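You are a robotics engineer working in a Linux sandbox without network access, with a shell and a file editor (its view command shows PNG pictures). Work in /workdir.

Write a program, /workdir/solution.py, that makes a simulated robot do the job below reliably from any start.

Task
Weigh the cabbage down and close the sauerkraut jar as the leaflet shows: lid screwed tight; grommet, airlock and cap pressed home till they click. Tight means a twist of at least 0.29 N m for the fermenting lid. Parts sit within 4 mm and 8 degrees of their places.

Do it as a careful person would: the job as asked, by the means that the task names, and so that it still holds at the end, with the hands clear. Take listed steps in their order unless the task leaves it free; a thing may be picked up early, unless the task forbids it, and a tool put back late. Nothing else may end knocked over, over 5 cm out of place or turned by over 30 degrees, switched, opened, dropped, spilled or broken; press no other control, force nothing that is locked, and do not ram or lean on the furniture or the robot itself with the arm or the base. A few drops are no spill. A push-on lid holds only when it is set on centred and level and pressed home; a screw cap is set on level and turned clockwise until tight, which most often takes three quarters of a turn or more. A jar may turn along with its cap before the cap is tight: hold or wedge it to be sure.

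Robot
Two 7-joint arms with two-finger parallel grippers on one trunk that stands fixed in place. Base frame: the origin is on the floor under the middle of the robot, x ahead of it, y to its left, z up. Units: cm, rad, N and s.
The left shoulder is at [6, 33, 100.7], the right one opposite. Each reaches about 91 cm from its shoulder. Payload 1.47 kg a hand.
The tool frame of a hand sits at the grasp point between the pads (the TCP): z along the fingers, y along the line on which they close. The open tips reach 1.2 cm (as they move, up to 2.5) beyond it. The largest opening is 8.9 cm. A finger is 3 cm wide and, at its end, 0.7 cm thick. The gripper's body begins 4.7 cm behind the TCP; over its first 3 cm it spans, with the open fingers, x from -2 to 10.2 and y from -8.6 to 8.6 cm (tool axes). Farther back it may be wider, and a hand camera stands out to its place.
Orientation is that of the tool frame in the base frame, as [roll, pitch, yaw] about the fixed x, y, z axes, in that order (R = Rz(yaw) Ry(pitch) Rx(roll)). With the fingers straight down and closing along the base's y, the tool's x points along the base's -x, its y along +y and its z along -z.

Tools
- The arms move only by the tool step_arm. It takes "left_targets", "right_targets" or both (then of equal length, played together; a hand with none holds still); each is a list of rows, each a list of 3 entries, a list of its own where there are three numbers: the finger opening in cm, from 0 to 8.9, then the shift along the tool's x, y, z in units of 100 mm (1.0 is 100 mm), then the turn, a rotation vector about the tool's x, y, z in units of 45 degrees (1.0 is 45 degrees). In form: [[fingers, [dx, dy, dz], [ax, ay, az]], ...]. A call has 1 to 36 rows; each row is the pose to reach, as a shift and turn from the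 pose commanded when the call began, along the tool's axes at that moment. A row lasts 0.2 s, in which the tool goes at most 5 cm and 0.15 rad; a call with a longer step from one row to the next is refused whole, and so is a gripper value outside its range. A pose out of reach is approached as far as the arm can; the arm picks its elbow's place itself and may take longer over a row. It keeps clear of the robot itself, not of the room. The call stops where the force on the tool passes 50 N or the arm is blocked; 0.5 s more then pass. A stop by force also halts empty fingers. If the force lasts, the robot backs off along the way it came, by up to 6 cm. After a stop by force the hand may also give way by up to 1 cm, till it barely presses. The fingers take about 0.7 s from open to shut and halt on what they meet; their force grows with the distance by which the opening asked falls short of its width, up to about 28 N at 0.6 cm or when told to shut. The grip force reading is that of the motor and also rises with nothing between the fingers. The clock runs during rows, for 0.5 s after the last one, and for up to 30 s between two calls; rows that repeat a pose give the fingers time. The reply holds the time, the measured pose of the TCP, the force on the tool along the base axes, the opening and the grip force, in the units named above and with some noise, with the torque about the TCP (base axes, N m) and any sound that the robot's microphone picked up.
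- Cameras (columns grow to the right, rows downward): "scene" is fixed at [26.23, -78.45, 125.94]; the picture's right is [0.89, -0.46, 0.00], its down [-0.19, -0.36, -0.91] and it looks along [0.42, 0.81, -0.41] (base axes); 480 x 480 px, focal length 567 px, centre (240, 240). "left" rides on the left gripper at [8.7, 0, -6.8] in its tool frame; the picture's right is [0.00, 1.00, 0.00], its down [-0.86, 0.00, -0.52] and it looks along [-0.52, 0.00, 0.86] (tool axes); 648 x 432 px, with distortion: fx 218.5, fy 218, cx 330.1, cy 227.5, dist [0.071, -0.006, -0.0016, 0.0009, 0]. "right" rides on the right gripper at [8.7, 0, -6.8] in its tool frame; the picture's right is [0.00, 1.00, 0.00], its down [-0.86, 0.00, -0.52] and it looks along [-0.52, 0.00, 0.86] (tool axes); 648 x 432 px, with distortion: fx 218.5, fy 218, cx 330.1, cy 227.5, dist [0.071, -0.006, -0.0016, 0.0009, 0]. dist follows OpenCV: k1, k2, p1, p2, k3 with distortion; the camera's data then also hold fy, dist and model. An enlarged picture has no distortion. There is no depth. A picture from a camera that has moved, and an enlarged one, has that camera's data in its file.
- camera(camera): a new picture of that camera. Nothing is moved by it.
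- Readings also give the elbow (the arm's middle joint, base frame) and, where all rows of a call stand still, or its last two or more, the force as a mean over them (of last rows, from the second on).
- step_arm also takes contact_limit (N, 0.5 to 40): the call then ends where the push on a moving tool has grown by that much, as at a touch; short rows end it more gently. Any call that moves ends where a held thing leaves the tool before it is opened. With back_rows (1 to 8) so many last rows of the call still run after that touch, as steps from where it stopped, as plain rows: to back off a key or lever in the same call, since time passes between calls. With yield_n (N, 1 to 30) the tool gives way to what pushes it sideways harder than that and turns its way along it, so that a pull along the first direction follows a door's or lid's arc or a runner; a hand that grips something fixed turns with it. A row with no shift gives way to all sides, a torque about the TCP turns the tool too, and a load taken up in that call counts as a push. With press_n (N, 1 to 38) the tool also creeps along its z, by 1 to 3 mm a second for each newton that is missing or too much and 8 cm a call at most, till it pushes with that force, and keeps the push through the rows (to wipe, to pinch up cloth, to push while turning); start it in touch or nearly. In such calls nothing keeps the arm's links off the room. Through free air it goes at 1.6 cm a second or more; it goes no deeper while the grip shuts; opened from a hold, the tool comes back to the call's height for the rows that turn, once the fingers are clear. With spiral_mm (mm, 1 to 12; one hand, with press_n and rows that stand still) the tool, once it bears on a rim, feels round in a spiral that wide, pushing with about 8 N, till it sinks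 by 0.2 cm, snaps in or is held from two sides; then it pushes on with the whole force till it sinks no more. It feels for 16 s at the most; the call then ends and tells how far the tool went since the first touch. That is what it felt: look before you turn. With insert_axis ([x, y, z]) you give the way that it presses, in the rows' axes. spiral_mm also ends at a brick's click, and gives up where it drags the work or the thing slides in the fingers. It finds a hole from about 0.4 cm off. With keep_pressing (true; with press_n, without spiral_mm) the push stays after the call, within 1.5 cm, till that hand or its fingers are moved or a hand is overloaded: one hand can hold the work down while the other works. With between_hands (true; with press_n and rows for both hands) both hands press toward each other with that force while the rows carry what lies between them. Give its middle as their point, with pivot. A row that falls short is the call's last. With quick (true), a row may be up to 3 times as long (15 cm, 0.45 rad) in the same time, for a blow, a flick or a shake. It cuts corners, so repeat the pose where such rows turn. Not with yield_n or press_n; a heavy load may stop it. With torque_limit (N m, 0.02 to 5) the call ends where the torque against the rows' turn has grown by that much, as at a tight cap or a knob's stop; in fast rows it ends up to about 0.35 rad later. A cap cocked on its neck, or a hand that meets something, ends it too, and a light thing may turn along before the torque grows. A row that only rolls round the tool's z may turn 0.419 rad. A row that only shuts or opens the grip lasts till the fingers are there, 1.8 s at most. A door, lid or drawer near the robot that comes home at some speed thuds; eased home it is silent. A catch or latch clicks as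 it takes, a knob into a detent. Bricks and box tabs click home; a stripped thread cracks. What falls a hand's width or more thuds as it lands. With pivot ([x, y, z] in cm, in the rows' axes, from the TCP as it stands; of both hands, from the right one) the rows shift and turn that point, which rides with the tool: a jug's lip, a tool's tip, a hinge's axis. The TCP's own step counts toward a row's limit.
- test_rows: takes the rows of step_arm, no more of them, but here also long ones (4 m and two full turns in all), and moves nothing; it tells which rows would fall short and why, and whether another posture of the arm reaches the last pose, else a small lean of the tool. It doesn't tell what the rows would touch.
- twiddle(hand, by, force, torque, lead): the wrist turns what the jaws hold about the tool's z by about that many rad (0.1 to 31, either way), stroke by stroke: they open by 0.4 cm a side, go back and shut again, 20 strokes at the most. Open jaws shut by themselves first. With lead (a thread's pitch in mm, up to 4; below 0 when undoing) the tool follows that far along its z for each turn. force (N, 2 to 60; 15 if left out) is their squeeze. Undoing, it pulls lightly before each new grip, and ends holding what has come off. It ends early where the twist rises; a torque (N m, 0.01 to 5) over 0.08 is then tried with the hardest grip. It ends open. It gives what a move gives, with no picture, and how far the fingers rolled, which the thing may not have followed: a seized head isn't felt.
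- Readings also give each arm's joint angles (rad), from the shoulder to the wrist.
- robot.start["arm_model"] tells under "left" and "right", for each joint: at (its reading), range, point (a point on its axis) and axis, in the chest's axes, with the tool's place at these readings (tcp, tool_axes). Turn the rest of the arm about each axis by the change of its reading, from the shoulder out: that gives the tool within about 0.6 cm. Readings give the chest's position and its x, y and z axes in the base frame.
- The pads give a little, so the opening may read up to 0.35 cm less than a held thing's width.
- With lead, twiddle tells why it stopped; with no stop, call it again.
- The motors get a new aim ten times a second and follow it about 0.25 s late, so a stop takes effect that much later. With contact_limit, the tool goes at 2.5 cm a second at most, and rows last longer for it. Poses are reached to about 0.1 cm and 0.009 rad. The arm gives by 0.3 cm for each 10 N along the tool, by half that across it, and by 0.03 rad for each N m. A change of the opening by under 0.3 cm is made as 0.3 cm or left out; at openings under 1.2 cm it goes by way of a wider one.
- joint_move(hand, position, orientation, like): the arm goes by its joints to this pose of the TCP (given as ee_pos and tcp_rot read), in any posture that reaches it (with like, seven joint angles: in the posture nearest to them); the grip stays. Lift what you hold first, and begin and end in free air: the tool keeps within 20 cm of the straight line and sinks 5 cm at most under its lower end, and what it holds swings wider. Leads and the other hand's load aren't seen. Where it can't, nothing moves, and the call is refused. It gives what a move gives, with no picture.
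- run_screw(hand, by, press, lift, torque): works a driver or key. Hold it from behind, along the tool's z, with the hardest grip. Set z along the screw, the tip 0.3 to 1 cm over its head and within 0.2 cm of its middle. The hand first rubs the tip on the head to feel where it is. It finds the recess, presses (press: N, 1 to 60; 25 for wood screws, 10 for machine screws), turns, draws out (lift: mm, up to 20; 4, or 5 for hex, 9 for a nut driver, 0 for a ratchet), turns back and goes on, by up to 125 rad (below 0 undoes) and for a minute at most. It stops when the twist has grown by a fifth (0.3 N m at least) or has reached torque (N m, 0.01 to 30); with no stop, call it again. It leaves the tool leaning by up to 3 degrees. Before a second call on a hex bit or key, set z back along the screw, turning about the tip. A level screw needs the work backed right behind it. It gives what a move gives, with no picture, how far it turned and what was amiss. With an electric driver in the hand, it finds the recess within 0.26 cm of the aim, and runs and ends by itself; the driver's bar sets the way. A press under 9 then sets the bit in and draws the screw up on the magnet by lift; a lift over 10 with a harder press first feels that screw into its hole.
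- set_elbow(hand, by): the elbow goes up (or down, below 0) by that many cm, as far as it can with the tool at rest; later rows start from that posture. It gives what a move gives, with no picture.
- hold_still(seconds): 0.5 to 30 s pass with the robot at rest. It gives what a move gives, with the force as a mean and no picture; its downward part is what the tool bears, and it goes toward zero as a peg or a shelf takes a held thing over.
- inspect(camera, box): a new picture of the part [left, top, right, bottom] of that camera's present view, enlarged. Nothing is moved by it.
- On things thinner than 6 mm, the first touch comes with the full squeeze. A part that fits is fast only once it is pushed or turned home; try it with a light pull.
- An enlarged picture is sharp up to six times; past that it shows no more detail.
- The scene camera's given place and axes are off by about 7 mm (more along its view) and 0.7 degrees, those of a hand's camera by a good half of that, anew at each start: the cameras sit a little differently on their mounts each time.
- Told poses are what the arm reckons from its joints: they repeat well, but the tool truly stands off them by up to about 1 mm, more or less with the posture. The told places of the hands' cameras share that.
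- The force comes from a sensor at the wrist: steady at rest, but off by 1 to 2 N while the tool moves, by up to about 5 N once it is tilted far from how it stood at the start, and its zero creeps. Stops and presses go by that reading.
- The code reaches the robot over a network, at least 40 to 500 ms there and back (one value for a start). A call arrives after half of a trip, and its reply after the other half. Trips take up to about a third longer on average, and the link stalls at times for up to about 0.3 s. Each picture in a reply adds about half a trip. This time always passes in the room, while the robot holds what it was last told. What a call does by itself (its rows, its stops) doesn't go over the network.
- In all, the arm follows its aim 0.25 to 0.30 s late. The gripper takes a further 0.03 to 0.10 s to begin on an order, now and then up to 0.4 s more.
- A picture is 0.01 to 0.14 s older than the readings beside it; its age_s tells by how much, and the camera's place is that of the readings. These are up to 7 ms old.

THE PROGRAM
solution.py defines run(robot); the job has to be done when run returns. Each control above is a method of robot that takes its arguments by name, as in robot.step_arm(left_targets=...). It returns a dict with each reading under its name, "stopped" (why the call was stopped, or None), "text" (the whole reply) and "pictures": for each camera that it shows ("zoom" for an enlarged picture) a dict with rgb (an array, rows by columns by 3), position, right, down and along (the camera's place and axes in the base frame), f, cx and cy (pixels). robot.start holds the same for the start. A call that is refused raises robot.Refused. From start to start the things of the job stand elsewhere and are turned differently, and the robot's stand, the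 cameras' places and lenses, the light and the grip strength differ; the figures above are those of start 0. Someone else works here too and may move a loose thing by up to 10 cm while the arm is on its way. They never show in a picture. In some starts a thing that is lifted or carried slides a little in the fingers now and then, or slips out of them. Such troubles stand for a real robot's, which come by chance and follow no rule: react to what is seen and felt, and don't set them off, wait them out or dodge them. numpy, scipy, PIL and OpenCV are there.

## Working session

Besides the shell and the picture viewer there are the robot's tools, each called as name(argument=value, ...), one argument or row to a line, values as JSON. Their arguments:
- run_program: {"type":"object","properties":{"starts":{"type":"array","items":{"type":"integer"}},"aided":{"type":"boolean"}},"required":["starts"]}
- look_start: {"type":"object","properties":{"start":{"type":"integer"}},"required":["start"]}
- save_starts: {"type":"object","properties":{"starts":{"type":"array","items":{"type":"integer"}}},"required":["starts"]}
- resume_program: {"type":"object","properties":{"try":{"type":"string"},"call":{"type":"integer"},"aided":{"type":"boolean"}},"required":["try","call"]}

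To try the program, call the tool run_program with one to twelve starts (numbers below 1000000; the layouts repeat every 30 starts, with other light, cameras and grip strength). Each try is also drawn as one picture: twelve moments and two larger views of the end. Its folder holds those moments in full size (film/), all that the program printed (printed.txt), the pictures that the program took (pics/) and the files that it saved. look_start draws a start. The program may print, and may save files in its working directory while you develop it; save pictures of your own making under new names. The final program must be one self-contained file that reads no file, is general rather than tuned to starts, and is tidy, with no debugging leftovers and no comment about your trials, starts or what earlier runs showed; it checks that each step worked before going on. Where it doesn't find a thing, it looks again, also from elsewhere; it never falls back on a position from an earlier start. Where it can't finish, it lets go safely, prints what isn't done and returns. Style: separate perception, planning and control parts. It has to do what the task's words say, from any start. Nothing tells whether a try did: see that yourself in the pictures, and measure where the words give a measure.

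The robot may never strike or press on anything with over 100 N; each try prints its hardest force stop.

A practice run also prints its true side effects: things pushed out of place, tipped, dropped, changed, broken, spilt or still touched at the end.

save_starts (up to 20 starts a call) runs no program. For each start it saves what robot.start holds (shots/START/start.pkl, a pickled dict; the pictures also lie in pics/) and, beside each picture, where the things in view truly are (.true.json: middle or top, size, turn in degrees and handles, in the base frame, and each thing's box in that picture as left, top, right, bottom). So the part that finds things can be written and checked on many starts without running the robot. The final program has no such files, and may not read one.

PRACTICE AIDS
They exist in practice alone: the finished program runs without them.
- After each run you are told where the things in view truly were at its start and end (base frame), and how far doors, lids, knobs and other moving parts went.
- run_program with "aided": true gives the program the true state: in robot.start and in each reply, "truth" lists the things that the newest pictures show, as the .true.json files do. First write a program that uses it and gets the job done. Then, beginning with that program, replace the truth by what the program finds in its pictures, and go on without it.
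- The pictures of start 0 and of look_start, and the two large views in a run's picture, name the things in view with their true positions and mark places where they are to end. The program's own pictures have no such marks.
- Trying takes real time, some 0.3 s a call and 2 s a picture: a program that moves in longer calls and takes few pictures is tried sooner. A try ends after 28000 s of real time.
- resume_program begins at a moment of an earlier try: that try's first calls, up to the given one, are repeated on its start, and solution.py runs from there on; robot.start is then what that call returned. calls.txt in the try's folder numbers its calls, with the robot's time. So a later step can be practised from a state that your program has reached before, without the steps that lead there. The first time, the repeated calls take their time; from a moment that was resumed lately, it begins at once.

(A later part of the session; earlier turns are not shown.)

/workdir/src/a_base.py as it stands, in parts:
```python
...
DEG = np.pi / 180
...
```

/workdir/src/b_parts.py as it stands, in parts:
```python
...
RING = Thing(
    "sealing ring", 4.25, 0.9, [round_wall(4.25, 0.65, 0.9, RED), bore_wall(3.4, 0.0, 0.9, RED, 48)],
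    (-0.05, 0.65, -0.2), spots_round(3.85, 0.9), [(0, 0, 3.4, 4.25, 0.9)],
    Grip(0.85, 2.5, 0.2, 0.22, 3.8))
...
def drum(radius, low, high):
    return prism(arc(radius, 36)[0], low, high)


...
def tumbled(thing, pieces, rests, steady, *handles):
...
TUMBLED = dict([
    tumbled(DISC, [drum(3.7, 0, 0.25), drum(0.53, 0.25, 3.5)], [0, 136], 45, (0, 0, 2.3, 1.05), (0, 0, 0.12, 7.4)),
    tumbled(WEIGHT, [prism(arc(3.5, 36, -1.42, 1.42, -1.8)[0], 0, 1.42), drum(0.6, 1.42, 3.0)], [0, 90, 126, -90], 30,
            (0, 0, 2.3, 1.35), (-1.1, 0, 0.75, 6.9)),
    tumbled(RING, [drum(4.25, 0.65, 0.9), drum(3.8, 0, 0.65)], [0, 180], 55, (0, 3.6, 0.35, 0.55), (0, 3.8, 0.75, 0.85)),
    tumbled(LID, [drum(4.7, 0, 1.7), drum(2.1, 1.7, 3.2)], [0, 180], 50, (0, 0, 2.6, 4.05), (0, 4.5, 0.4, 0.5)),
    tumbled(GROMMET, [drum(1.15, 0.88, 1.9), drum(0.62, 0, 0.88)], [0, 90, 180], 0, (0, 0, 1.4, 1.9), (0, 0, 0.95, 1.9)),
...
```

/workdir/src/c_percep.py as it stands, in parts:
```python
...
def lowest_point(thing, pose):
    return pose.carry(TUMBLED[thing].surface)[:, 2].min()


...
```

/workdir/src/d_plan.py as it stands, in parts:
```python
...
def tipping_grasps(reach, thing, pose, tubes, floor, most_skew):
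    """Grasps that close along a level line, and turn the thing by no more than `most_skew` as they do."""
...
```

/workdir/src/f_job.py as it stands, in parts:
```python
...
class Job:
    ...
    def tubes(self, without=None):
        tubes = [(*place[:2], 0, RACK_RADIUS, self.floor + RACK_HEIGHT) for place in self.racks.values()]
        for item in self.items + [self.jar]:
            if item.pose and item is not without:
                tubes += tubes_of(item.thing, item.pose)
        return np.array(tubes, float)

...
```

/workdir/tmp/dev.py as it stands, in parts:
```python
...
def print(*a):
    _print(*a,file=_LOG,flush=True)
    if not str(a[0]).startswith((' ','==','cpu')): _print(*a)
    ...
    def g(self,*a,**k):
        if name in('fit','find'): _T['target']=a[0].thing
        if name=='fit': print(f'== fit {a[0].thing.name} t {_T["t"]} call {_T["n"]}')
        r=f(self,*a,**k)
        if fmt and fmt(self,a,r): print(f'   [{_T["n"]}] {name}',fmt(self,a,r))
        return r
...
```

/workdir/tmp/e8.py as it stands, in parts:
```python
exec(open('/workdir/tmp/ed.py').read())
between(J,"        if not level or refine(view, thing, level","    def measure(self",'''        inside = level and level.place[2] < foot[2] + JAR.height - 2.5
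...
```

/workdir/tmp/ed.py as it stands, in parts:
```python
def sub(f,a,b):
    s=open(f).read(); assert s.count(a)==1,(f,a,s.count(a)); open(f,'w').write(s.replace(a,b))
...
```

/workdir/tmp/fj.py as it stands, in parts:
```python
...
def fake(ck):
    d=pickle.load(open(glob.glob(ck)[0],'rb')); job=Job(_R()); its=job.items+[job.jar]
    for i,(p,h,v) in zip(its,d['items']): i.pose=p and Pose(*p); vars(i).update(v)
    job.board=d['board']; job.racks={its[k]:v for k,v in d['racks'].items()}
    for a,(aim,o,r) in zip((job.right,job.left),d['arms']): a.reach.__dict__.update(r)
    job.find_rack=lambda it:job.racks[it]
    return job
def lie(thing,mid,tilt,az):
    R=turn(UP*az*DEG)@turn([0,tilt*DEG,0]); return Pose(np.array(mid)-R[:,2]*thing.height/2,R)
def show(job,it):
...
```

```bash
cd /workdir; sed -n 381,730p src/f_job.py
```

```text
    def put_down(self, arm, goal, heading):
        """Stand the held part on the board."""
        item, clear = arm.load, 1.0
        self.travel(arm, self.tool_to_put(arm, goal, heading).shifted(UP * (clear + 1)), rest=1)
        self.check_hold(arm, self.eyes[arm].close_up(ball_round(item.thing, arm.pose @ arm.held)))
        arm.move(self.tool_to_put(arm, goal, heading).shifted(UP * clear), step=0.5, rest=1)
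        arm.steer(arm.held.place, goal.place + UP * clear, tolerance=0.06)
        arm.lower(clear + 0.6, step=0.25)
        self.release(arm, item.thing.grip.opening)
        item.pose = upright([*item.pose.place[:2], goal.place[2]], item.pose.yaw)

    def release(self, arm, opening):
        item = arm.load
        item.pose = arm.pose @ arm.held
        arm.let_go(opening)
        arm.shift(UP * (item.thing.height - item.thing.grip.height + 1.0), step=1.0)

    def plan_tipping(self, item):
        """How to stand a fallen part up; by a slanted grasp only if there is no square one."""
        thing, tubes = item.thing, self.tubes(without=item)
        spots = free_spots(self.board, thing.extent, tubes)[:10]
        stands = [self.find_rack(item)] if thing is CUP else spots
        for most_skew in np.array([4, 25, 50]) * DEG:
            plan = plan_tipping(self.right.reach, thing, item.pose, tubes, self.ground_under(item), stands, spots, most_skew)
            if plan:
                return plan
        if item.pose.tilt > 20 * DEG:
            raise Stuck(f"the {thing.name} has fallen where the hand cannot take it")
        return None

    def stand_up(self, arm, item, plan):
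        """Tip a fallen part back onto its foot, or at least lay it so that this can be done next."""
        thing = item.thing
        way = plan.grasp.up
        self.travel(arm, plan.grasp.shifted(-APPROACH * way), plan.grip.opening, rest=1)
        arm.steer(np.zeros(3), plan.grasp.place - APPROACH * way, tolerance=0.08)
        if arm.lower(APPROACH, step=0.4, limit=4.0, way=way) > 0.3:
            arm.shift(-APPROACH * way)
            raise Setback(f"the fingers met something on their way to the {thing.name}")
        arm.take(item, plan.grip, plan.grip.opening)
        arm.held = plan.held
        arm.shift(UP * 3.0, step=1.0)
        self.travel(arm, plan.put.shifted(UP * 3.0), rest=1)
        self.set_down(arm, plan.put)
        item.pose = upright(plan.spot)
        arm.let_go(plan.grip.opening)
        arm.shift(-APPROACH * plan.put.up, step=0.7)

    @staticmethod
    def set_down(arm, tool):
        """Lower the tool to the pose; where the held part catches on a hole's edge, feel round for the hole."""
        for offset in [np.zeros(3), *arc(0.3, 6)[0]]:
            arm.move(tool.shifted(offset + UP * 2.6), step=0.7, rest=1)
            arm.steer(np.zeros(3), tool.place + offset + UP * 2.6, tolerance=0.06)
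            if arm.lower(2.8, step=0.2) < 1.0:
                return
        raise Setback(f"the {arm.load.thing.name} could not be set down")

    def find_rack(self, item):
        """The place of the part's foot once it stands in its hole again."""
        if item not in self.racks:
            raise Stuck(f"there is no stand for the {item.thing.name}")
        hole = upright([*self.racks[item][:2], self.floor + RACK_HEIGHT])
        self.hover_over(self.right, hole.place, 15)
        pose, support = locate(self.eyes[self.right].close_up((hole.place, 3.0)), RACK_HOLE, hole, 1.5, loose_z=0.05)
        self.racks[item] = np.array([*(pose if support > ENOUGH_OUTLINE else hole).place[:2], self.floor + IN_RACK[item.thing]])
        return self.racks[item]

    def ground_under(self, item):
        return min(self.floor, lowest_point(item.thing, item.pose) + 0.1)

    def fetch(self, item, seat):
        """Take the part in a grip with which it can be put at its seat. Gives the heading to put it with."""
        arm, shunned = self.right, []
        for _ in range(TRIES):
            try:
                self.find(item)
                tipping = item.fallen and self.plan_tipping(item)
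                if tipping:
                    self.stand_up(arm, item, tipping)
                    continue
                transfer = self.plan_fetch(item, seat, shunned)
                if not transfer:
                    raise Stuck(f"the {item.thing.name} cannot be reached")
                shunned.append(heading_of(transfer.grasp))
                self.pick_up(arm, item, transfer)
                if transfer.goal is seat:
                    return transfer.heading
                self.put_down(arm, transfer.goal, transfer.heading)
                shunned.clear()
            except Setback as setback:
                print(f"Trying again: {setback}.")
                self.recover(arm)
        raise Stuck(f"the {item.thing.name} could not be picked up")

    def plan_fetch(self, item, seat, shunned=()):
        return plan_fetch(self.right.reach, item.thing, item.pose, seat, self.tubes(without=item), self.board, shunned)

    def recover(self, arm):
        """After a setback: draw the hand straight up, and set down what it still holds."""
        item = arm.load
        if item and not arm.pinches(arm.grip):
            lost = arm.pose @ arm.held
            arm.load = arm.held = None
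            item.pose, item.fallen = upright(lost.place, lost.yaw), True
            if not self.at_jar(item):
                item.pose.place[2] = self.floor
        arm.shift(UP * 4, step=1.0)
        if arm.load:
            try:
                back = self.way_back(arm)
                self.travel(arm, back.shifted(UP * 3.0), rest=1)
                self.set_down(arm, back)
            except Setback:
                if not arm.pinches(arm.grip):
                    return self.recover(arm)
                arm.lower(arm.pose.place[2] - self.floor)
            item.pose = arm.pose @ arm.held
            arm.let_go(arm.grip.width + 0.8)
            arm.shift(UP * 4, step=1.0)

    def way_back(self, arm):
        """The tool's pose that has the held part where it was taken or, if that was on the jar, free on the board."""
        item, tubes = arm.load, self.tubes(without=arm.load)
        if not self.at_jar(item):
            return arm.taken_at
        lowest = min(arm.load_points(arm.taken_at)[:, 2].min(), arm.taken_at.carry(hand_points(arm.grip.width))[:, 2].min() - 0.2)
        tools = [arm.taken_at.shifted(spot - [*item.thing.middle(item.pose)[:2], lowest])
                 for spot in free_spots(self.board, item.thing.extent, tubes)]
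        return max([arm.taken_at] + tools,
                   key=lambda tool: merit(arm.reach, tool, arm.grip.opening, tubes, 0.2) - 10 * (tool is arm.taken_at))

    # ---- Fitting the parts ----

    def seat_of(self, item):
        """The part that this one is lined up with, this one's seat, and the height of the rim that it passes."""
        thing, jar = item.thing, self.jar.pose
        base = next(other for other in [self.jar] + self.items if other.thing is SEATS[thing][0])
        seat = upright([*base.pose.place[:2], jar.place[2] + SEATS[thing][1]])
        if thing is WEIGHT:
            other, = (weight for weight in self.weights if weight is not item)
            facing = other.pose.yaw + np.pi if other.fitted else (item.pose or jar).yaw
            yaw = min((jar.yaw + side * np.pi / 2 for side in (1, -1)), key=lambda a: abs(wrap(a - facing)))
            seat = upright(seat.place + PEG_FROM_AXIS * direction(yaw), yaw)
        return base, seat, base.pose.place[2] + base.thing.height

    def line_up(self, item, heading):
        """See base and held part in one picture, then bring the part just over the rim."""
        arm, eye = self.right, self.eyes[self.right]
        base, seat, rim = self.seat_of(item)
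        tool = self.tool_to_put(arm, seat, heading).shifted(UP * (rim + 1.8 - seat.place[2]))
        camera = (tool @ eye.told @ eye.error).place
        self.travel(arm, tool.shifted((base.pose.place - camera) * [1, 1, 0]), rest=3)
        view = eye.close_up(ball_round(item.thing, arm.pose @ arm.held),
                            (base.pose.place + UP * base.thing.height, base.thing.radius + 0.8))
        self.check_hold(arm, view)
        base.pose = locate_again(view.behind(arm.load_points(arm.pose)), base.thing, base.pose)
        _, seat, rim = self.seat_of(item)
        over = upright([*seat.place[:2], rim + 0.35], seat.yaw)
        if item.thing is WEIGHT:
            over = over.shifted(STEM_CLEARANCE * direction(seat.yaw))
        tool = self.tool_to_put(arm, over, heading)
        arm.move(tool.shifted(UP * 1.2), tool, step=1.0, rest=2)
        arm.steer(arm.held.place, over.place)
        return seat, rim

    def set_in(self, item, heading):
        """Lower the held part to its seat, or as near as the fingers can follow it."""
        arm, thing = self.right, item.thing
        for count in range(6):
            seat, rim = self.line_up(item, heading)
            if count > 1:
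                arm.steer(arm.held.place, (arm.pose @ arm.held).place + 0.08 * direction(count * np.pi / 2))
            tubes, opening = self.tubes(without=item), round(thing.grip.width + 0.1, 1)
            depths = np.arange(0, (arm.pose @ arm.held).place[2] - seat.place[2] + 0.6, 0.05)
            cramped = [d for d in depths if room(arm.pose.shifted(-UP * d), opening, tubes) < -0.02]
            stops_short = bool(cramped) and thing in (WEIGHT, BELL)
            left = arm.lower(cramped[0] - 0.1 if stops_short else depths[-1])
            if left < 0.05 and not stops_short:
                raise Setback(f"there is nothing under the {thing.name}")
            if thing in (GROMMET, CUP) and (arm.pose @ arm.held).place[2] > seat.place[2] + 0.3:
                arm.ease_in(6)
            foot = (arm.pose @ arm.held).place[2]
            if left < 0.15 or foot < (rim - 0.05 if thing is RING else seat.place[2] + min(0.7, (rim - seat.place[2]) / 2)):
                return
            print(f"The {thing.name} has caught on the rim; lining it up again.")
            arm.shift(UP * (rim + 1.5 - foot), step=0.7)
        raise Setback(f"the {thing.name} does not go in")

    def misfit(self, item):
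        """Look how far the part is from its seat: 0 is just there, and 1 is barely good enough."""
        thing, seat, view = item.thing, self.seat_of(item)[1], self.look_at_jar()
        pose, support = locate(view, thing, seat, 0.8, loose_z=0.4)
        self.balance_beside_jar(view)
        if support < (0.73 if thing is WEIGHT else 0.5) or view.likeness(thing.colour, pose.carry(thing.spots)[None]).mean() < 0.33:
            return np.inf
        high = pose.place[2] - seat.place[2] - (0.0 if thing is RING else 0.15)
        askew = 0.0 if thing.round else abs(wrap(pose.yaw - seat.yaw))
        miss = max(apart(pose.place, seat.place) / 0.35, high / 0.4, -high / 1.2, askew / (6.5 * DEG))
        item.pose = upright([*pose.place[:2], seat.place[2]], pose.yaw) if abs(high) < 0.3 or miss < 1 else pose
        return miss

    def sits_well(self, item, count):
        """Exacting at first; content with good enough once a new try promises little."""
        miss = self.misfit(item)
        return miss < min(1, 0.7 + 0.15 * count) or (miss < 1 and not self.plan_fetch(item, self.seat_of(item)[1]))

    def press_on_top(self, item, joints):
        """Press with the fingertips until that many joints have clicked home. Tells whether they have."""
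        arm = self.right
        for _ in range(3):
            if self.link.latched >= joints:
                break
            opening = 2.7 if item.thing is CUP else 0.8
            top = item.pose.place + UP * item.thing.height
            outward = arm.reach.outward(top)
            tool = grip_pose(Grip(opening, opening, opening, 0.0), top + 0.1 * direction(outward), outward, LEAN, 1)
            self.travel(arm, tool.shifted(UP * 0.8), opening, rest=2)
            arm.steer(np.zeros(3), tool.place + UP * 0.8)
            arm.lower(1.3)
            arm.press_home()
            arm.move(tool.shifted(UP * 2), step=0.7)
        return self.link.latched >= joints

    def deliver(self, item, joints):
        """Fetch the part, set it in, and press it while fewer than that many joints have clicked home."""
        arm, thing = self.right, item.thing
        if not item.pose:
            self.find(item)
        self.set_in(item, self.fetch(item, self.seat_of(item)[1]))
        if self.link.latched < joints and thing is not CAP:
            arm.press_home()
        self.release(arm, thing.grip.width + (0.35 if thing is WEIGHT else 0.8))

    def attempt(self, step, *arguments):
        """Run a step and give its result; after a setback, get the hand free and give None."""
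        try:
            return step(*arguments)
        except Setback as setback:
            print(f"Trying again: {setback}.")
            self.recover(self.right)
            return None

    def fit(self, item):
        """Bring a part to its seat and, if it is one that clicks, press it home."""
        joints = CLICKING.index(item.thing) + 1 if item.thing in CLICKING else 0
        for count in range(TRIES):
            self.attempt(self.deliver, item, joints)
            if item.pose and self.at_jar(item):
                if self.attempt(self.sits_well, item, count) and self.attempt(self.press_on_top, item, joints):
                    item.fitted, item.fallen = True, False
                    return
                print(f"The {item.thing.name} does not sit right yet.")
        raise Stuck(f"the {item.thing.name} could not be fitted")

    def weigh_down(self):
        """The disc, then the weights, the farther one first; the second must not have pushed the first aside."""
        self.fit(self.disc)
        weights = sorted(self.weights, key=lambda item: -apart(item.pose.place, self.right.reach.shoulder) if item.pose else 0)
        for weight in weights:
            self.fit(weight)
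        for weight in weights:
            if 1 < self.misfit(weight) < np.inf and self.plan_fetch(weight, self.seat_of(weight)[1]):
                weight.fitted = False
                self.fit(weight)

    def turn_lid(self):
        """Turn the lid clockwise, stroke by stroke, until it resists. Gives the twist that it has borne."""
        arm, lid, grip = self.right, self.lid, LID.grip
        axis, lowest = lid.pose.place, self.seat_of(lid)[1].place[2] - LID_TRAVEL
        lean, headings = plan_strokes(arm.reach, grip, axis)
        first, sweep = headings[-1], headings[-1] - headings[0]
        self.travel(arm, grip_pose(grip, axis + 3 * UP, first, lean, 1), grip.opening)
        arm.move(grip_pose(grip, axis, first, lean, 1), step=0.5, contact_limit=5)
        firm_strokes, best = 0, 0.0
        for _ in range(30):
            helping = firm_strokes > 1      # the fingertips' friction on the lid's top adds to a weak grip
            if helping:
                arm.lower(0.9, step=0.1, limit=2.0)
            idle = arm.resting_twist(3 if firm_strokes else 1)
            arm.set_fingers(grip.order)
            if not arm.pinches(grip):
                arm.set_fingers(grip.opening)
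                raise Setback("the fingers missed the lid's knob")
            arm.move(arm.bearing_down(arm.aim, 1.4 if helping else 0.3), step=0.5)
            sink = np.clip(axis[2] - lowest, 0, THREAD_PITCH * sweep / (2 * np.pi))
            stopped = firm_strokes or arm.wind(axis, -sweep, sink, rest=1, torque_limit=0.3)
            twist = arm.wring(axis, idle, AIMED_TWIST) if stopped or arm.twist - idle > 0.15 else 0.0
            firm_strokes, best = (firm_strokes + 1, max(best, twist)) if twist > 0.1 else (0, 0.0)
            axis[2] -= sink * (first - heading_of(arm.pose)) / sweep
            arm.move(arm.pose, step=0.5)
            arm.set_fingers(grip.opening)
            if best >= AIMED_TWIST or firm_strokes > 5:
                break
            arm.move(grip_pose(grip, axis, heading_of(arm.aim), lean, 1), grip_pose(grip, axis, first, lean, 1))
        arm.shift(UP * 3, step=1.0)
        return best

    def tighten_lid(self):
        lid = self.lid
        for _ in range(3):
            twist = self.attempt(self.turn_lid) or 0.0
            lowest = self.seat_of(lid)[1].place[2] - LID_TRAVEL
            pose, support = locate(self.look_at_jar(), LID, lid.pose, 1.0, loose_z=0.4)
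            if support > ENOUGH_OUTLINE:
                lid.pose = upright([*pose.place[:2], np.clip(pose.place[2], lowest, lowest + LID_TRAVEL)])
            if twist >= TIGHT_TWIST and lid.pose.place[2] < lowest + 0.35:
                lid.pose.place[2] = lowest
                print(f"The lid is tight; it bore {twist:.2f} N m.")
                return
        raise Stuck("the lid is not tight")

    def do(self):
        self.get_bearings()
        self.weigh_down()
        self.fit(self.ring)
        self.fit(self.lid)
        self.tighten_lid()
        for item in (self.grommet, self.cup, self.bell, self.cap):
            self.fit(item)
        self.withdraw()
        if self.link.latched < len(CLICKING):
            raise Stuck("a joint of the airlock has come loose")

    def withdraw(self):
        """Set down what the hand holds, and take it clear of the work."""
        arm = self.right
        if arm.load:
            self.recover(arm)
        if self.board is not None:
            self.travel(arm, self.eyes[arm].tool_for(arm.reach.shoulder + LOOKOUTS[0], 0, 0.0), WIDE_OPEN)


def run(robot):
    job = Job(robot)
    troubles = (Stuck, Setback, robot.Refused)
    try:
        job.do()
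        print("The jar is closed.")
    except troubles as trouble:
        missing = ", ".join(item.thing.name for item in job.items if not item.fitted)
        print(f"Not finished: {trouble}. Not fitted: {missing or 'nothing'}.")
        try:
            job.withdraw()
        except troubles as trouble:
            print(f"The hand could not be withdrawn: {trouble}.")
```

```bash
cd /workdir; cat tmp/dev.py; echo ------; cat tmp/x_after.py; echo ------; cat tmp/x_slip.py; echo -----; cat tmp/an.py | head -60; ls runs | tail -30
```

```text
# ---------------- dev wrapper (not in the final program) ----------------
import sys as _sys, time as _time, pickle as _pickle
np.set_printoptions(precision=2,suppress=True,linewidth=170)
_T={'truth':None,'n':0,'t':0,'views':[]}
_NAMES={'jar':'sauerkraut jar','lid':'fermenting lid','grommet':'rubber grommet','cabbage':'sauerkraut jar'}
_LOG=open('log.txt','w'); _print=print
def print(*a):
    _print(*a,file=_LOG,flush=True)
    if not str(a[0]).startswith((' ','==','cpu')): _print(*a)
_call=Link.call
def _c(self,name,**kw):
    try: r=_call(self,name,**kw)
    except self.Refused as e: print('      REFUSED',name,str(e)[:300],self.readings['right_joint angles']); raise
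    _T['n']+=1; _T['t']=r.get('time_s',_T['t'])
    if r.get('pictures'): _T['truth']=r.get('truth'); _T['pic']=_T['n']; _T['last']=list(r['pictures'].values())[0]
    ex=[l.split('; the comm')[0].replace('the force on the tool changed by as much as was asked','CONTACT') for l in r['text'].split('\n') if name in('step_arm','joint_move') and not l.startswith(('left_','right_','chest','time_s','right joints allow','left joints allow','stops so far'))]
    if ex: print(f'      [{_T["n"]}]',ex,'z',r['right_ee_pos'][2])
    return r
Link.call=_c
def _true(thing,pose):
    c=[t for t in _T['truth'] or [] if t['name']==_NAMES.get(thing.name,thing.name)]
    if not c: return ''
    mid=pose.carry([.25 if thing is WEIGHT else 0,0,thing.height/2]); t=min(c,key=lambda t:np.linalg.norm(t['centre']-mid))
    return f"err {mid-t['centre']} Ttilt {t.get('tilt')}"+(f" Tyaw {t['yaw']}" if thing is WEIGHT else '')
_locate=locate
def locate(view,thing,guess,*a,**k):
    p,s=_locate(view,thing,guess,*a,**k); who=_sys._getframe(1).f_code.co_name
    if who=='<listcomp>': who=_sys._getframe(2).f_code.co_name
    if who not in('notice','locate_again'):
        print(f'   [{_T["n"]}] {who[:11]:11s} {thing.name[-7:]:7s} {p.place} s {s:.2f} d {p.place-guess.place} tilt {p.tilt/DEG:.1f}'+(f' yaw {p.yaw/DEG:.1f}' if not thing.round else ''),_true(thing,p))
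    return p,s
_lh=locate_held
def locate_held(view,thing,guess,*a):
    p,s=_lh(view,thing,guess,*a)
    print(f'   [{_T["n"]}] HELD        {thing.name[-7:]:7s} {p.place} s {s:.2f} d {p.place-guess.place} tilt {p.tilt/DEG:.1f}'+(f' yaw {p.yaw/DEG:.1f}' if not thing.round else ''),_true(thing,p))
    return p,s
_la=locate_again
def locate_again(view,thing,known):
    p=_la(view,thing,known); print(f'   [{_T["n"]}] measure_bas {thing.name[-7:]:7s} {p.place} s {0 if p is known else 1:.2f} d {p.place-known.place} tilt 0',_true(thing,p)); return p
_view=Eye._view
def _v(self,pic):
    v=_view(self,pic)
    _T['views'].append(dict(n=_T['n'],meta={k:x for k,x in pic.items() if k!='rgb'},cam=(v.camera.place,v.camera.axes),tool=(self.arm.pose.place,self.arm.pose.axes),width=self.arm.width,truth=_T['truth'],who=_sys._getframe(2).f_code.co_name,held=None if not self.arm.load else (self.arm.load.thing.name,self.arm.held.place,self.arm.held.axes)))
    return v
Eye._view=_v
def _wrap(cls,name,fmt):
    f=getattr(cls,name)
    def g(self,*a,**k):
        if name in('fit','find'): _T['target']=a[0].thing
        if name=='fit': print(f'== fit {a[0].thing.name} t {_T["t"]} call {_T["n"]}')
        r=f(self,*a,**k)
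        if fmt and fmt(self,a,r): print(f'   [{_T["n"]}] {name}',fmt(self,a,r))
        return r
    setattr(cls,name,g)
_wrap(Job,'fit',None); _wrap(Job,'find',None)
_wrap(Job,'calibrate',lambda s,a,r:(s.eyes[a[0]].error.place,turn_of(s.eyes[a[0]].error.axes)/DEG,a[1].pose.place))
_wrap(Job,'read_label',lambda s,a,r:(s.jar.pose.place,s.jar.pose.yaw/DEG,len(s.board)))
_wrap(Job,'pick_up',lambda s,a,r:f'h {heading_of(a[2].grasp)/DEG:.0f}->{a[2].heading/DEG:.0f} lean {180-a[2].grasp.tilt/DEG:.0f} goal {a[2].goal.place} merit {a[2].merit:.1f} w {a[0].width} f {a[0]._reading("gripper_force")} q {a[0]._reading("joint angles")[[2,4,5]]}')
_wrap(Arm,'lower',lambda s,a,r:f'left {r:.2f} foot {(s.pose@s.held).place if s.held else None}' if s.held or r>.1 else '')
_wrap(Arm,'ease_in',lambda s,a,r:f'foot {(s.pose@s.held).place if s.held else None}')
_wrap(Arm,'press_home',lambda s,a,r:f'latched {s.link.latched} foot {(s.pose@s.held).place if s.held else s.pose.place}')
_study=study
def study(views,thing,near):
    p,s=_study(views,thing,near)
    print(f'   [{_T["n"]}] STUDY {thing.name} mid {thing.middle(p)} tilt {p.tilt/DEG:.1f} az {bearing(p.up)/DEG:.0f} score {s:.2f} open {openness(views,thing,p) if thing in SHELLS else 0:.2f}',_true(thing,p)); return p,s
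_pt=plan_tipping
def plan_tipping(reach,thing,pose,*a):
    t=_time.process_time(); r=_pt(reach,thing,pose,*a)
    ln=lambda T:'h %.0f lean %.0f'%(heading_of(T)/DEG,np.arctan2(T.up@direction(heading_of(T)),-T.up[2])/DEG)
    if r: e=r.put@r.held; print(f'   TIP {thing.name} {pose.tilt/DEG:.0f}->{e.tilt/DEG:.0f} w {r.grip.width} {ln(r.grasp)} -> {ln(r.put)} spot {r.spot} drop {lowest_point(thing,e)-r.spot[2]:.2f} merit {r.merit:.1f} cpu {_time.process_time()-t:.1f}')
    return r
_wrap(Arm,'take',lambda s,a,r:f'w {s.width} f {s._reading("gripper_force")} q {s._reading("joint angles")}' if a[0].fallen else '')
_solve=solve_mount
def solve_mount(S,*a):
    r=_solve(S,*a); print('   mount miss %.3f'%r[2],len(S),a,r[1]); return r
_wrap(Job,'unwind',lambda s,a,r:str(a[0]._reading('joint angles')))
_unw=Job.unwind
def _u(self,arm): print('   UNWIND from',arm._reading('joint angles')); return _unw(self,arm)
Job.unwind=_u
_play=Arm.play
def _p(self,poses,**o):
    r=_play(self,poses,**o); f=_sys._getframe(1)
    while f.f_code.co_name not in('press_home','turn_lid','run') and f.f_back: f=f.f_back
    if f.f_code.co_name=='press_home': print('        push',self.force,'z',self.pose.place[2],'lag %.2f'%(self.pose.place[2]-min(p.place[2] for p in poses)))
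    if f.f_code.co_name=='turn_lid' and self.order==LID.grip.order and len(poses)>3 or f.f_code.co_name=='turn_lid' and self.twist>.1: print(f'        h {heading_of(self.pose)/DEG:.0f} z {self.pose.place[2]} Tz {self.twist} F {self._reading("wrist_force")} w {self.width}')
    return r
Arm.play=_p
def _pp(p): return None if p is None else (p.place.copy(),p.axes.copy())
def _save(job,tag):
    its=job.items+[job.jar]
    _pickle.dump(dict(items=[(_pp(i.pose),None,{k:v for k,v in vars(i).items() if k not in('thing','pose','home')}) for i in its],board=job.board,racks={its.index(k):v for k,v in job.racks.items()},
        eyes=[(_pp(e.told),_pp(e.error),{k:v for k,v in e.lens.items()}) for e in job.eyes.values()],arms=[(_pp(a.aim),a.order,a.reach.__dict__) for a in (job.right,job.left)],tag=tag,latched=job.link.latched),open(f'ck_{_T["n"]}_{tag.replace(" ","_")}.pkl','wb'))
def _load(job):
    d=_T['resume']; its=job.items+[job.jar]
    for i,(p,h,v) in zip(its,d['items']): i.pose=p and Pose(*p); vars(i).update(v)
    job.link.latched=d['latched']; job.board=d['board']; job.racks={its[k]:v for k,v in d['racks'].items()}
    for e,(t,er,l) in zip(job.eyes.values(),d['eyes']): e.told,e.error,e.lens=Pose(*t),Pose(*er),l
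    for a,(aim,o,r) in zip((job.right,job.left),d['arms']): a.aim,a.order=Pose(*aim),o; a.reach.__dict__.update(r)
_gb,_fit,_tl=Job.get_bearings,Job.fit,Job.tighten_lid
Job.get_bearings=lambda s:_load(s) if 'resume' in _T else _gb(s)
def _f(s,item):
    if item.fitted: return
    _save(s,item.thing.name); _fit(s,item)
def _t(s):
    if 'resume' in _T and _T['resume']['tag'] in('grommet','airlock cup','float bell','dust cap'): return
    _save(s,'tighten'); _tl(s)
Job.fit,Job.tighten_lid=_f,_t
_run=run
def run(robot):
    t=_time.process_time()
    if robot.start['time_s']>0:
        _T['resume']=_pickle.load(open('/workdir/tmp/resume.pkl','rb'))
        robot.start['pictures']={s:e[2] for s,e in zip(('right','left'),_T['resume']['eyes'])}
    try: _run(robot)
    finally:
        _pickle.dump(_T['views'],open('views.pkl','wb')); print('cpu %.0f s'%(_time.process_time()-t))
------

# ---- practice only: resume after a drop ----
_load0=_load
def _load(job):
    _load0(job); arm=job.right; arm.aim=arm.pose; arm.order=arm.width
    it=next(i for i in job.items if not i.fitted and i.thing.name==_T['resume']['tag'])
    it.pose=upright(job.jar.pose.place+UP*12); it.fallen=True
------

# ---- practice only: drop drill ----
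_S={'rng':None,'left':None,'done':set(),'item':None}
_play2=Arm.play
def _slip(self,poses,**o):
    if _S['rng'] is None:
        seed=int(abs(sum(self.link.start['right_ee_pos']))*1000)+_SEED; _S['rng']=np.random.default_rng(seed)
        _S['want']=_WANT(_S['rng']); print('   drill',[t.name for t in _S['want']])
    it=self.load
    if it is None or self.held is None or o or it.fallen or it.thing not in _S['want'] or it in _S['done']: return _play2(self,poses,**o)
    if _S['item'] is not it: _S['item']=it; _S['left']=int(_S['rng'].integers(3,_ROWS))
    k=_S['left']
    if k>=len(poses): _S['left']-=len(poses); return _play2(self,poses,**o)
    _S['done'].add(it); poses=list(poses[:k+2]); poses+=[poses[-1]]*(k+4-len(poses)); back=self.aim.inverse()
    rows=[[float(self.order if j<k else min(8.9,self.grip.width+1.0)),(back.carry(p.place)/10).tolist(),(turn_of(back.axes@p.axes)/(45*DEG)).tolist()] for j,p in enumerate(poses)]
    self.link.call('step_arm',right_targets=rows); self.aim=self.pose
    print(f'   [{_T["n"]}] DRILL drop {it.thing.name} at {(self.pose@self.held).place}')
    self.link.call('step_arm',right_targets=[[float(self.order),[0,0,0],[0,0,0]]]*4)
    raise Setback(f"the {it.thing.name} slipped out of the fingers")
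Arm.play=_slip
_SEED=0; _ROWS=32
def _WANT(r):
    return [t for t in (DISC,WEIGHT,RING,LID,GROMMET,CUP,BELL,CAP) if r.random()<(.25 if t is WEIGHT else .5)]
-----
"""anomalies in the dev logs of a run"""
import sys,glob,re,numpy as np
for d in sorted(glob.glob(f'/workdir/runs/{sys.argv[1]}*')):
    print('#####',d.split('/')[-1]); L=open(d+'/log.txt').read().split('\n'); tz=[]; last=''; snaps=[]
    for i,l in enumerate(L):
        show=False
        m=re.search(r'\] (\S+) +.*? s (\d\.\d+) d \[(.*?)\].*?(?:err \[(.*?)\] Ttilt (\S+))?(?: Tyaw (\S+))?\s*$',l)
        if m:
            who=m[1]; s=float(m[2]); dd=np.array(m[3].split(),float); e=np.array(m[4].split(),float) if m[4] else np.zeros(3)
            if who=='sight': show=s<.7
            else:
                show=s<(.4 if who=='measure_bas' else .62) or np.abs(e[:2]).max()>.2 or abs(e[2])>(.4 if who=='measure' else .28) or (m[5] not in(None,'0','1')) or (who in('HELD','misfit') and np.abs(dd).max()>.25)
                if m[6]:
                    y=float(re.search(r' yaw (\S+)',l)[1]); 
                    if abs((y-float(m[6])+180)%360-180)>2.5: show=True
                    if who=='misfit' and abs(abs(y)-90)>2.5: show=True
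        elif 'Tz' in l: tz.append(re.search(r'Tz (\S+)',l)[1])
        elif 'push [' in l: pass
        elif 'heard: snap' in l: snaps.append(re.sub(r'push \[ *\S+ +\S+ +(\S+?) *\] z \S+',r'\1N',L[i+1].strip())+(' BLK' if 'blocked' in l else '')+(' !'+l if 'pop' in l else ''))
        elif l.startswith('      ['): show='CONTACT' not in l and 'torque grew' not in l
        elif l.startswith('   UNW'): show=True
        elif l.startswith(('   ','==','cpu')): show=False
        else: show=bool(l.strip())
        if l.startswith('== fit'): last=l
        if show: print(re.sub(r' +',' ',l)[:170])
    print('  Tz',' '.join(tz[-5:]),'| snaps',snaps)
047_start39
047_start40
047_start41
048_start42
048_start43
048_start44
048_start45
048_start46
048_start47
048_start48
048_start49
049_start49
050_start49
051_start45
051_start46
051_start47
051_start48
051_start49
052_start49
053_start48
054_start60
054_start61
054_start62
054_start63
054_start64
054_start65
054_start66
054_start67
054_start68
054_start69
```

```bash
cd /workdir; grep -n -A40 "DRILL drop sealing" runs/054_start62/log.txt | cut -c1-190 | head -60; ls runs/054_start62/ | head -30; sed -n 160,170p runs/054_start62/calls.txt | cut -c1-150
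```

```text
66:   [165] DRILL drop sealing ring at [ 79.22 -14.3   89.41]
67-Trying again: the sealing ring slipped out of the fingers.
68-   [169] misfit      ng ring [81.22 -9.35 86.51] s 0.22 d [-0.31 -0.27 -0.34] tilt 0.0 err [ 4.12  9.15 11.56] Ttilt 180
69-The sealing ring does not sit right yet.
70-   [185] STUDY sealing ring mid [ 77.08 -18.53  75.34] tilt 179.2 az 129 score 0.92 open 0.00 err [-0.02 -0.03 -0.06] Ttilt 180
71-   TIP sealing ring 179->55 w 0.55 h -60 lean 65 -> h 130 lean -59 spot [65.52 -5.74 74.93] drop 3.01 merit -7.1 cpu 1.2
72-   [190] take w 0.45 f 25.6 q [ 1.19  1.68 -1.35  1.26  0.4   0.91  1.55]
73-   UNWIND from [ 1.21  1.63 -1.36  1.31  0.38  0.91  1.51]
74-   [193] unwind [ 0.25  0.1  -0.04  1.85  0.01  0.66 -0.01]
75-   [199] lower left 0.11 foot [66.74 -7.14 80.87]
76-   [216] STUDY sealing ring mid [60.61 -8.85 75.35] tilt 179.5 az 178 score 0.92 open 0.00 err [ 0.01 -0.05 -0.05] Ttilt 180
77-   TIP sealing ring 179->55 w 0.55 h 20 lean 65 -> h 110 lean -59 spot [65.52 -5.74 74.93] drop 3.09 merit -5.7 cpu 2.1
78-   [220] take w 0.45 f 25.7 q [ 0.46  0.88  0.13  2.27  0.24 -1.16 -0.1 ]
79-   UNWIND from [ 0.46  0.78  0.14  2.33  0.26 -1.11 -0.11]
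80-   [223] unwind [ 0.43  0.1   0.06  1.85 -0.01  0.65  0.01]
81-   [228] lower left 0.01 foot [66.12 -7.43 80.86]
82-   [243] STUDY sealing ring mid [69.42 -7.25 75.32] tilt 179.5 az 143 score 0.92 open 0.00 err [ 0.02 -0.05 -0.08] Ttilt 180
83-   TIP sealing ring 179->55 w 0.55 h 0 lean 65 -> h 110 lean -60 spot [65.52 -5.74 74.93] drop 3.10 merit -5.8 cpu 1.5
84-   [246] take w 0.39 f 25.6 q [ 1.04  1.11 -0.42  1.76  0.89 -0.66  0.01]
85-   UNWIND from [ 1.06  1.03 -0.44  1.8   0.91 -0.63 -0.03]
86-   [249] unwind [ 0.55  0.1  -0.11  1.85  0.03  0.65 -0.02]
87-   [254] lower left 0.02 foot [66.14 -7.55 80.93]
88-   [269] STUDY sealing ring mid [69.07 -5.9  75.34] tilt 179.4 az 126 score 0.93 open 0.00 err [ 0.07 -0.1  -0.06] Ttilt 180
89-   TIP sealing ring 179->55 w 0.55 h -20 lean 65 -> h 110 lean -59 spot [65.52 -5.74 74.93] drop 3.07 merit -5.9 cpu 1.6
90-   [273] take w 0.36 f 25.6 q [ 1.59  1.76 -1.32  1.62  0.9   0.33  0.98]
91-   [280] lower left -0.09 foot [66.11 -7.48 80.82]
92-   [295] STUDY sealing ring mid [68.11 -6.28 75.32] tilt 179.2 az 149 score 0.93 open 0.00 err [ 0.01 -0.08 -0.08] Ttilt 180
93-   TIP sealing ring 179->55 w 0.55 h -20 lean 65 -> h 110 lean -59 spot [65.52 -5.74 74.93] drop 3.00 merit -5.6 cpu 1.9
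94-   [299] take w 0.45 f 25.3 q [ 0.88  1.42 -0.14  0.84  1.83 -0.95 -1.02]
95-   UNWIND from [ 0.89  1.32 -0.13  0.93  1.83 -0.95 -1.03]
96-   [302] unwind [ 0.59  0.1  -0.13  1.85  0.03  0.65 -0.01]
97-      [303] ['heard: thud', 'stopped in row 18 (right hand): the held thing left the tool'] z 91.71
98-Trying again: the sealing ring slipped out of the fingers.
99-   [316] STUDY sealing ring mid [ 63.01 -12.87  76.32] tilt 165.1 az -96 score 0.90 open 0.00 err [ 0.01 -0.07 -0.18] Ttilt 166
100-   TIP sealing ring 165->55 w 0.55 h 80 lean 60 -> h 110 lean -50 spot [65.52 -5.74 74.93] drop 0.87 merit 0.2 cpu 1.7
101-      [318] ['stopped in row 6 (right hand): CONTACT'] z 79.68
102-   [321] take w 0.39 f 25.8 q [-1.08  1.47  1.21  2.07 -0.58  0.4  -1.26]
103-   [327] lower left 0.02 foot [66.1  -7.44 78.79]
104-   UNWIND from [-0.04  0.56  0.45  2.08 -1.44  0.11  1.16]
105-   [340] unwind [ 0.46  0.1   0.06  1.85 -0.01  0.65  0.  ]
106-   [344] STUDY sealing ring mid [ 65.98 -10.96  75.35] tilt 179.3 az 162 score 0.93 open 0.00 err [ 0.08 -0.06 -0.05] Ttilt 180
calls.txt
ck_115_half_weight.pkl
ck_155_sealing_ring.pkl
ck_28_press_disc.pkl
ck_95_half_weight.pkl
film
film.png
log.txt
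pics
printed.txt
solution.py
views.pkl
160 310.1 s step_arm
161 312.0 s step_arm
162 312.1 s inspect
163 314.2 s step_arm
164 315.6 s step_arm
165 319.9 s step_arm
166 321.5 s step_arm
167 323.2 s step_arm
168 325.4 s step_arm
169 325.5 s inspect
170 327.3 s step_arm
```

```bash
cd /workdir; cat tmp/ed.py; python3 - <<'E'
exec(open('tmp/ed.py').read())
sub(P,"""    tumbled(RING, [drum(4.25, 0.65, 0.9), drum(3.8, 0, 0.65)], [0, 180], 55, (0, 3.6, 0.35, 0.55), (0, 3.8, 0.75, 0.85)),""",
"""    tumbled(RING, [drum(4.25, 0.65, 0.9), drum(3.8, 0, 0.65)], [0, 180], 55,
            (0, 0, 0.25, 7.6), (0, 3.6, 0.35, 0.55), (0, 3.8, 0.75, 0.85)),""")
E
cat tmp/fj.py; cat tmp/t43.py | head -40
```

```text
def sub(f,a,b):
    s=open(f).read(); assert s.count(a)==1,(f,a,s.count(a)); open(f,'w').write(s.replace(a,b))
def between(f,a,b,new):
    s=open(f).read(); assert s.count(a)==1,(a,s.count(a)); i=s.index(a); j=s.index(b,i) if b else len(s); open(f,'w').write(s[:i]+new+s[j:])
A,P,C,PL,E,J,D=['/workdir/src/'+n+'.py' for n in ('a_base','b_parts','c_percep','d_plan','e_control','f_job')]+['/workdir/tmp/dev.py']
"""a Job without a robot, from a checkpoint"""
import pickle,glob,time
exec(''.join(open(f).read() for f in sorted(glob.glob('/workdir/src/[a-f]_*.py'))))
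np.set_printoptions(precision=2,suppress=True,linewidth=170)
class _R:
    Refused=RuntimeError
    start=pickle.load(open(sorted(glob.glob('/workdir/shots/*/start.pkl'))[0],'rb'))
def fake(ck):
    d=pickle.load(open(glob.glob(ck)[0],'rb')); job=Job(_R()); its=job.items+[job.jar]
    for i,(p,h,v) in zip(its,d['items']): i.pose=p and Pose(*p); vars(i).update(v)
    job.board=d['board']; job.racks={its[k]:v for k,v in d['racks'].items()}
    for a,(aim,o,r) in zip((job.right,job.left),d['arms']): a.reach.__dict__.update(r)
    job.find_rack=lambda it:job.racks[it]
    return job
def lie(thing,mid,tilt,az):
    R=turn(UP*az*DEG)@turn([0,tilt*DEG,0]); return Pose(np.array(mid)-R[:,2]*thing.height/2,R)
def show(job,it):
    t=time.process_time()
    try: r=job.plan_tipping(it)
    except Stuck as e: r=None
    ln=lambda T:'h %.0f lean %.0f'%(heading_of(T)/DEG,np.arctan2(T.up@direction(heading_of(T)),-T.up[2])/DEG)
    s=f'{it.thing.name} mid {it.thing.middle(it.pose)} tilt {it.pose.tilt/DEG:.0f} az {bearing(it.pose.up)/DEG:.0f}: '
    if r: e=r.put@r.held; s+=f'->{e.tilt/DEG:.0f} w {r.grip.width} skew {(r.grip.leeway-.45)/DEG:.0f} {ln(r.grasp)} -> {ln(r.put)} spot {r.spot} merit {r.merit:.1f}'
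    else: s+='NONE'
    print(s,f'cpu {time.process_time()-t:.1f}'); return r
exec(open('/workdir/tmp/fj.py').read())
import sys
from multiprocessing import Pool
def one(a):
    name,seed=a; r=np.random.default_rng(seed)
    job=fake(f'/workdir/runs/051_start46/ck_*_{name}.pkl'); it=next(i for i in job.items if i.thing.name.replace(' ','_')==name and not i.fitted)
    tubes=job.tubes(without=it); T=TUMBLED[it.thing]
    while True:
        p=np.array([78,-12,job.floor])+np.r_[r.normal(0,7,2),0]
        if not(56<p[0]<90 and -35<p[1]<17): continue
        pose=T.lying(90*DEG if it.thing is not WEIGHT else r.choice(T.rests[1:]),r.uniform(-3.14,3.14)).shifted(p)
        if beside(pose.carry(T.surface),tubes*[1,1,0,1,1]).min()>0.05: break
    it.pose=pose; it.fallen=True
    import io,contextlib; b=io.StringIO()
    with contextlib.redirect_stdout(b): show(job,it)
    return b.getvalue().strip()+' r %.1f'%apart(it.thing.middle(pose),job.jar.pose.place)
if __name__=='__main__':
    with Pool(4) as p:
        for name in sys.argv[1:]:
            R=p.map(one,[(name,s) for s in range(24)])
            print(name,'none',sum('NONE' in x for x in R),'skewed',sum('skew' in x and not any(f'skew {k} ' in x for k in range(5)) for x in R),'max cpu',max(float(x.split('cpu')[1].split()[0]) for x in R))
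            for x in R:
                if 'NONE' in x: print('  ',x)
```

```bash
cd /workdir; cat > tmp/t50.py <<'E'
exec(open('/workdir/tmp/fj.py').read())
job=fake('/workdir/runs/054_start62/ck_155_*.pkl'); it=job.ring; it.fallen=True
for mid in [(77.08,-18.53),(60.6,-8.85),(69.4,-7.25),(66,-11)]:
    it.pose=lie(RING,[*mid,job.floor+.45],179.5,129); r=show(job,it)
    if r: print(r.held.place, r.grip)
E
python3 tmp/t50.py
```

```text
sealing ring mid [ 77.08 -18.53  75.38] tilt 179 az 129: ->55 w 0.55 skew 0 h -60 lean 65 -> h 130 lean -60 spot [65.52 -5.74 74.93] merit -8.0 cpu 2.8
[-0.98 -3.6   2.2 ] Grip(width=0.55, opening=np.float64(2.3), order=0.0, height=0.0, aside=0.0, leans=(0.5410520681182421, 0.7330382858376184), leeway=np.float64(0.45136513133634876))
sealing ring mid [60.6  -8.85 75.38] tilt 179 az 129: ->55 w 0.55 skew 0 h -20 lean 65 -> h 110 lean -60 spot [65.52 -5.74 74.93] merit -6.6 cpu 4.3
[-0.98  3.6   2.2 ] Grip(width=0.55, opening=np.float64(2.3), order=0.0, height=0.0, aside=0.0, leans=(0.5410520681182421, 0.7330382858376184), leeway=np.float64(0.4544945131757151))
sealing ring mid [69.4  -7.25 75.38] tilt 179 az 129: ->55 w 0.55 skew 0 h -20 lean 65 -> h 110 lean -60 spot [65.52 -5.74 74.93] merit -6.5 cpu 4.0
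[-0.98  3.6   2.2 ] Grip(width=0.55, opening=np.float64(2.3), order=0.0, height=0.0, aside=0.0, leans=(0.5410520681182421, 0.7330382858376184), leeway=np.float64(0.4544945131757151))
sealing ring mid [ 66.   -11.    75.38] tilt 179 az 129: ->55 w 0.55 skew 0 h -20 lean 65 -> h 110 lean -60 spot [65.52 -5.74 74.93] merit -6.5 cpu 4.4
[-0.98  3.6   2.2 ] Grip(width=0.55, opening=np.float64(2.3), order=0.0, height=0.0, aside=0.0, leans=(0.5410520681182421, 0.7330382858376184), leeway=np.float64(0.4544945131757151))
```

```bash
cd /workdir; cat > tmp/t50.py <<'E'
exec(open('/workdir/tmp/fj.py').read())
job=fake('/workdir/runs/054_start62/ck_155_*.pkl'); it=job.ring; it.fallen=True
TUMBLED[RING].handles=TUMBLED[RING].handles[:1]
for mid in [(77.08,-18.53),(66,-11)]:
    it.pose=lie(RING,[*mid,job.floor+.45],179.5,129); r=show(job,it)
    G=list(tipping_grasps(job.right.reach,RING,it.pose,job.tubes(without=it),job.floor,4*DEG))
    print(len(G),sorted({(round(g.lean/DEG),round(float(g.held.place[0]),1)) for g in G}))
    if r: print(r.held.place, r.grip, lowest_point(RING,r.put@r.held)-job.floor)
E
python3 tmp/t50.py
```

```text
sealing ring mid [ 77.08 -18.53  75.38] tilt 179 az 129: ->180 w 7.6 skew 1 h 39 lean 30 -> h 30 lean 30 spot [65.52 -5.74 74.93] merit 0.0 cpu 3.6
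30 [(-15, 1.2), (-10, 0.6), (15, 0.1), (20, -1.2), (20, -0.9), (25, -0.9), (25, -0.5), (30, -0.9), (35, -0.9), (40, -0.8), (45, -0.8), (50, -1.1), (50, -0.8), (55, -1.1)]
[-0.88  0.    1.12] Grip(width=7.6, opening=8.9, order=6.8999999999999995, height=0.0, aside=0.0, leans=(0.5410520681182421, 0.7330382858376184), leeway=np.float64(0.45872664625997167)) 0.11149903427916286
sealing ring mid [ 66.   -11.    75.38] tilt 179 az 129: ->180 w 7.6 skew 1 h 39 lean 20 -> h 30 lean 20 spot [68.52  4.26 74.93] merit 1.1 cpu 7.7
204 [(-40, 0.8), (-35, 0.9), (-30, 0.9), (-25, 0.9), (-25, 1.2), (-20, 0.5), (-20, 0.9), (-20, 1.2), (-15, -0.1), (-15, 0.5), (-15, 0.9), (-15, 1.2), (-10, -0.6), (-10, -0.0), (-10, 0.6), (-10, 1.3), (-5, -1.0), (-5, -0.6), (-5, -0.0), (-5, 0.6), (-5, 1.3), (0, -1.0), (0, -0.6), (0, 0.0), (0, 0.6), (0, 1.0), (5, -1.3), (5, -0.6), (5, 0.0), (5, 0.6), (5, 1.0), (10, -1.3), (10, -0.6), (10, 0.0), (10, 0.6), (15, -1.2), (15, -0.9), (15, -0.5), (15, 0.1), (20, -1.2), (20, -0.9), (20, -0.5), (25, -1.2), (25, -0.9), (30, -1.2), (30, -0.9), (35, -0.9), (40, -0.8), (45, -0.8), (50, -0.8), (55, -1.1), (55, -0.8), (60, -1.1), (60, -0.8), (65, -1.1)]
[-0.91  0.    1.1 ] Grip(width=7.6, opening=8.9, order=6.8999999999999995, height=0.0, aside=0.0, leans=(0.5410520681182421, 0.7330382858376184), leeway=np.float64(0.45872664625997167)) 0.06285080059289783
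```

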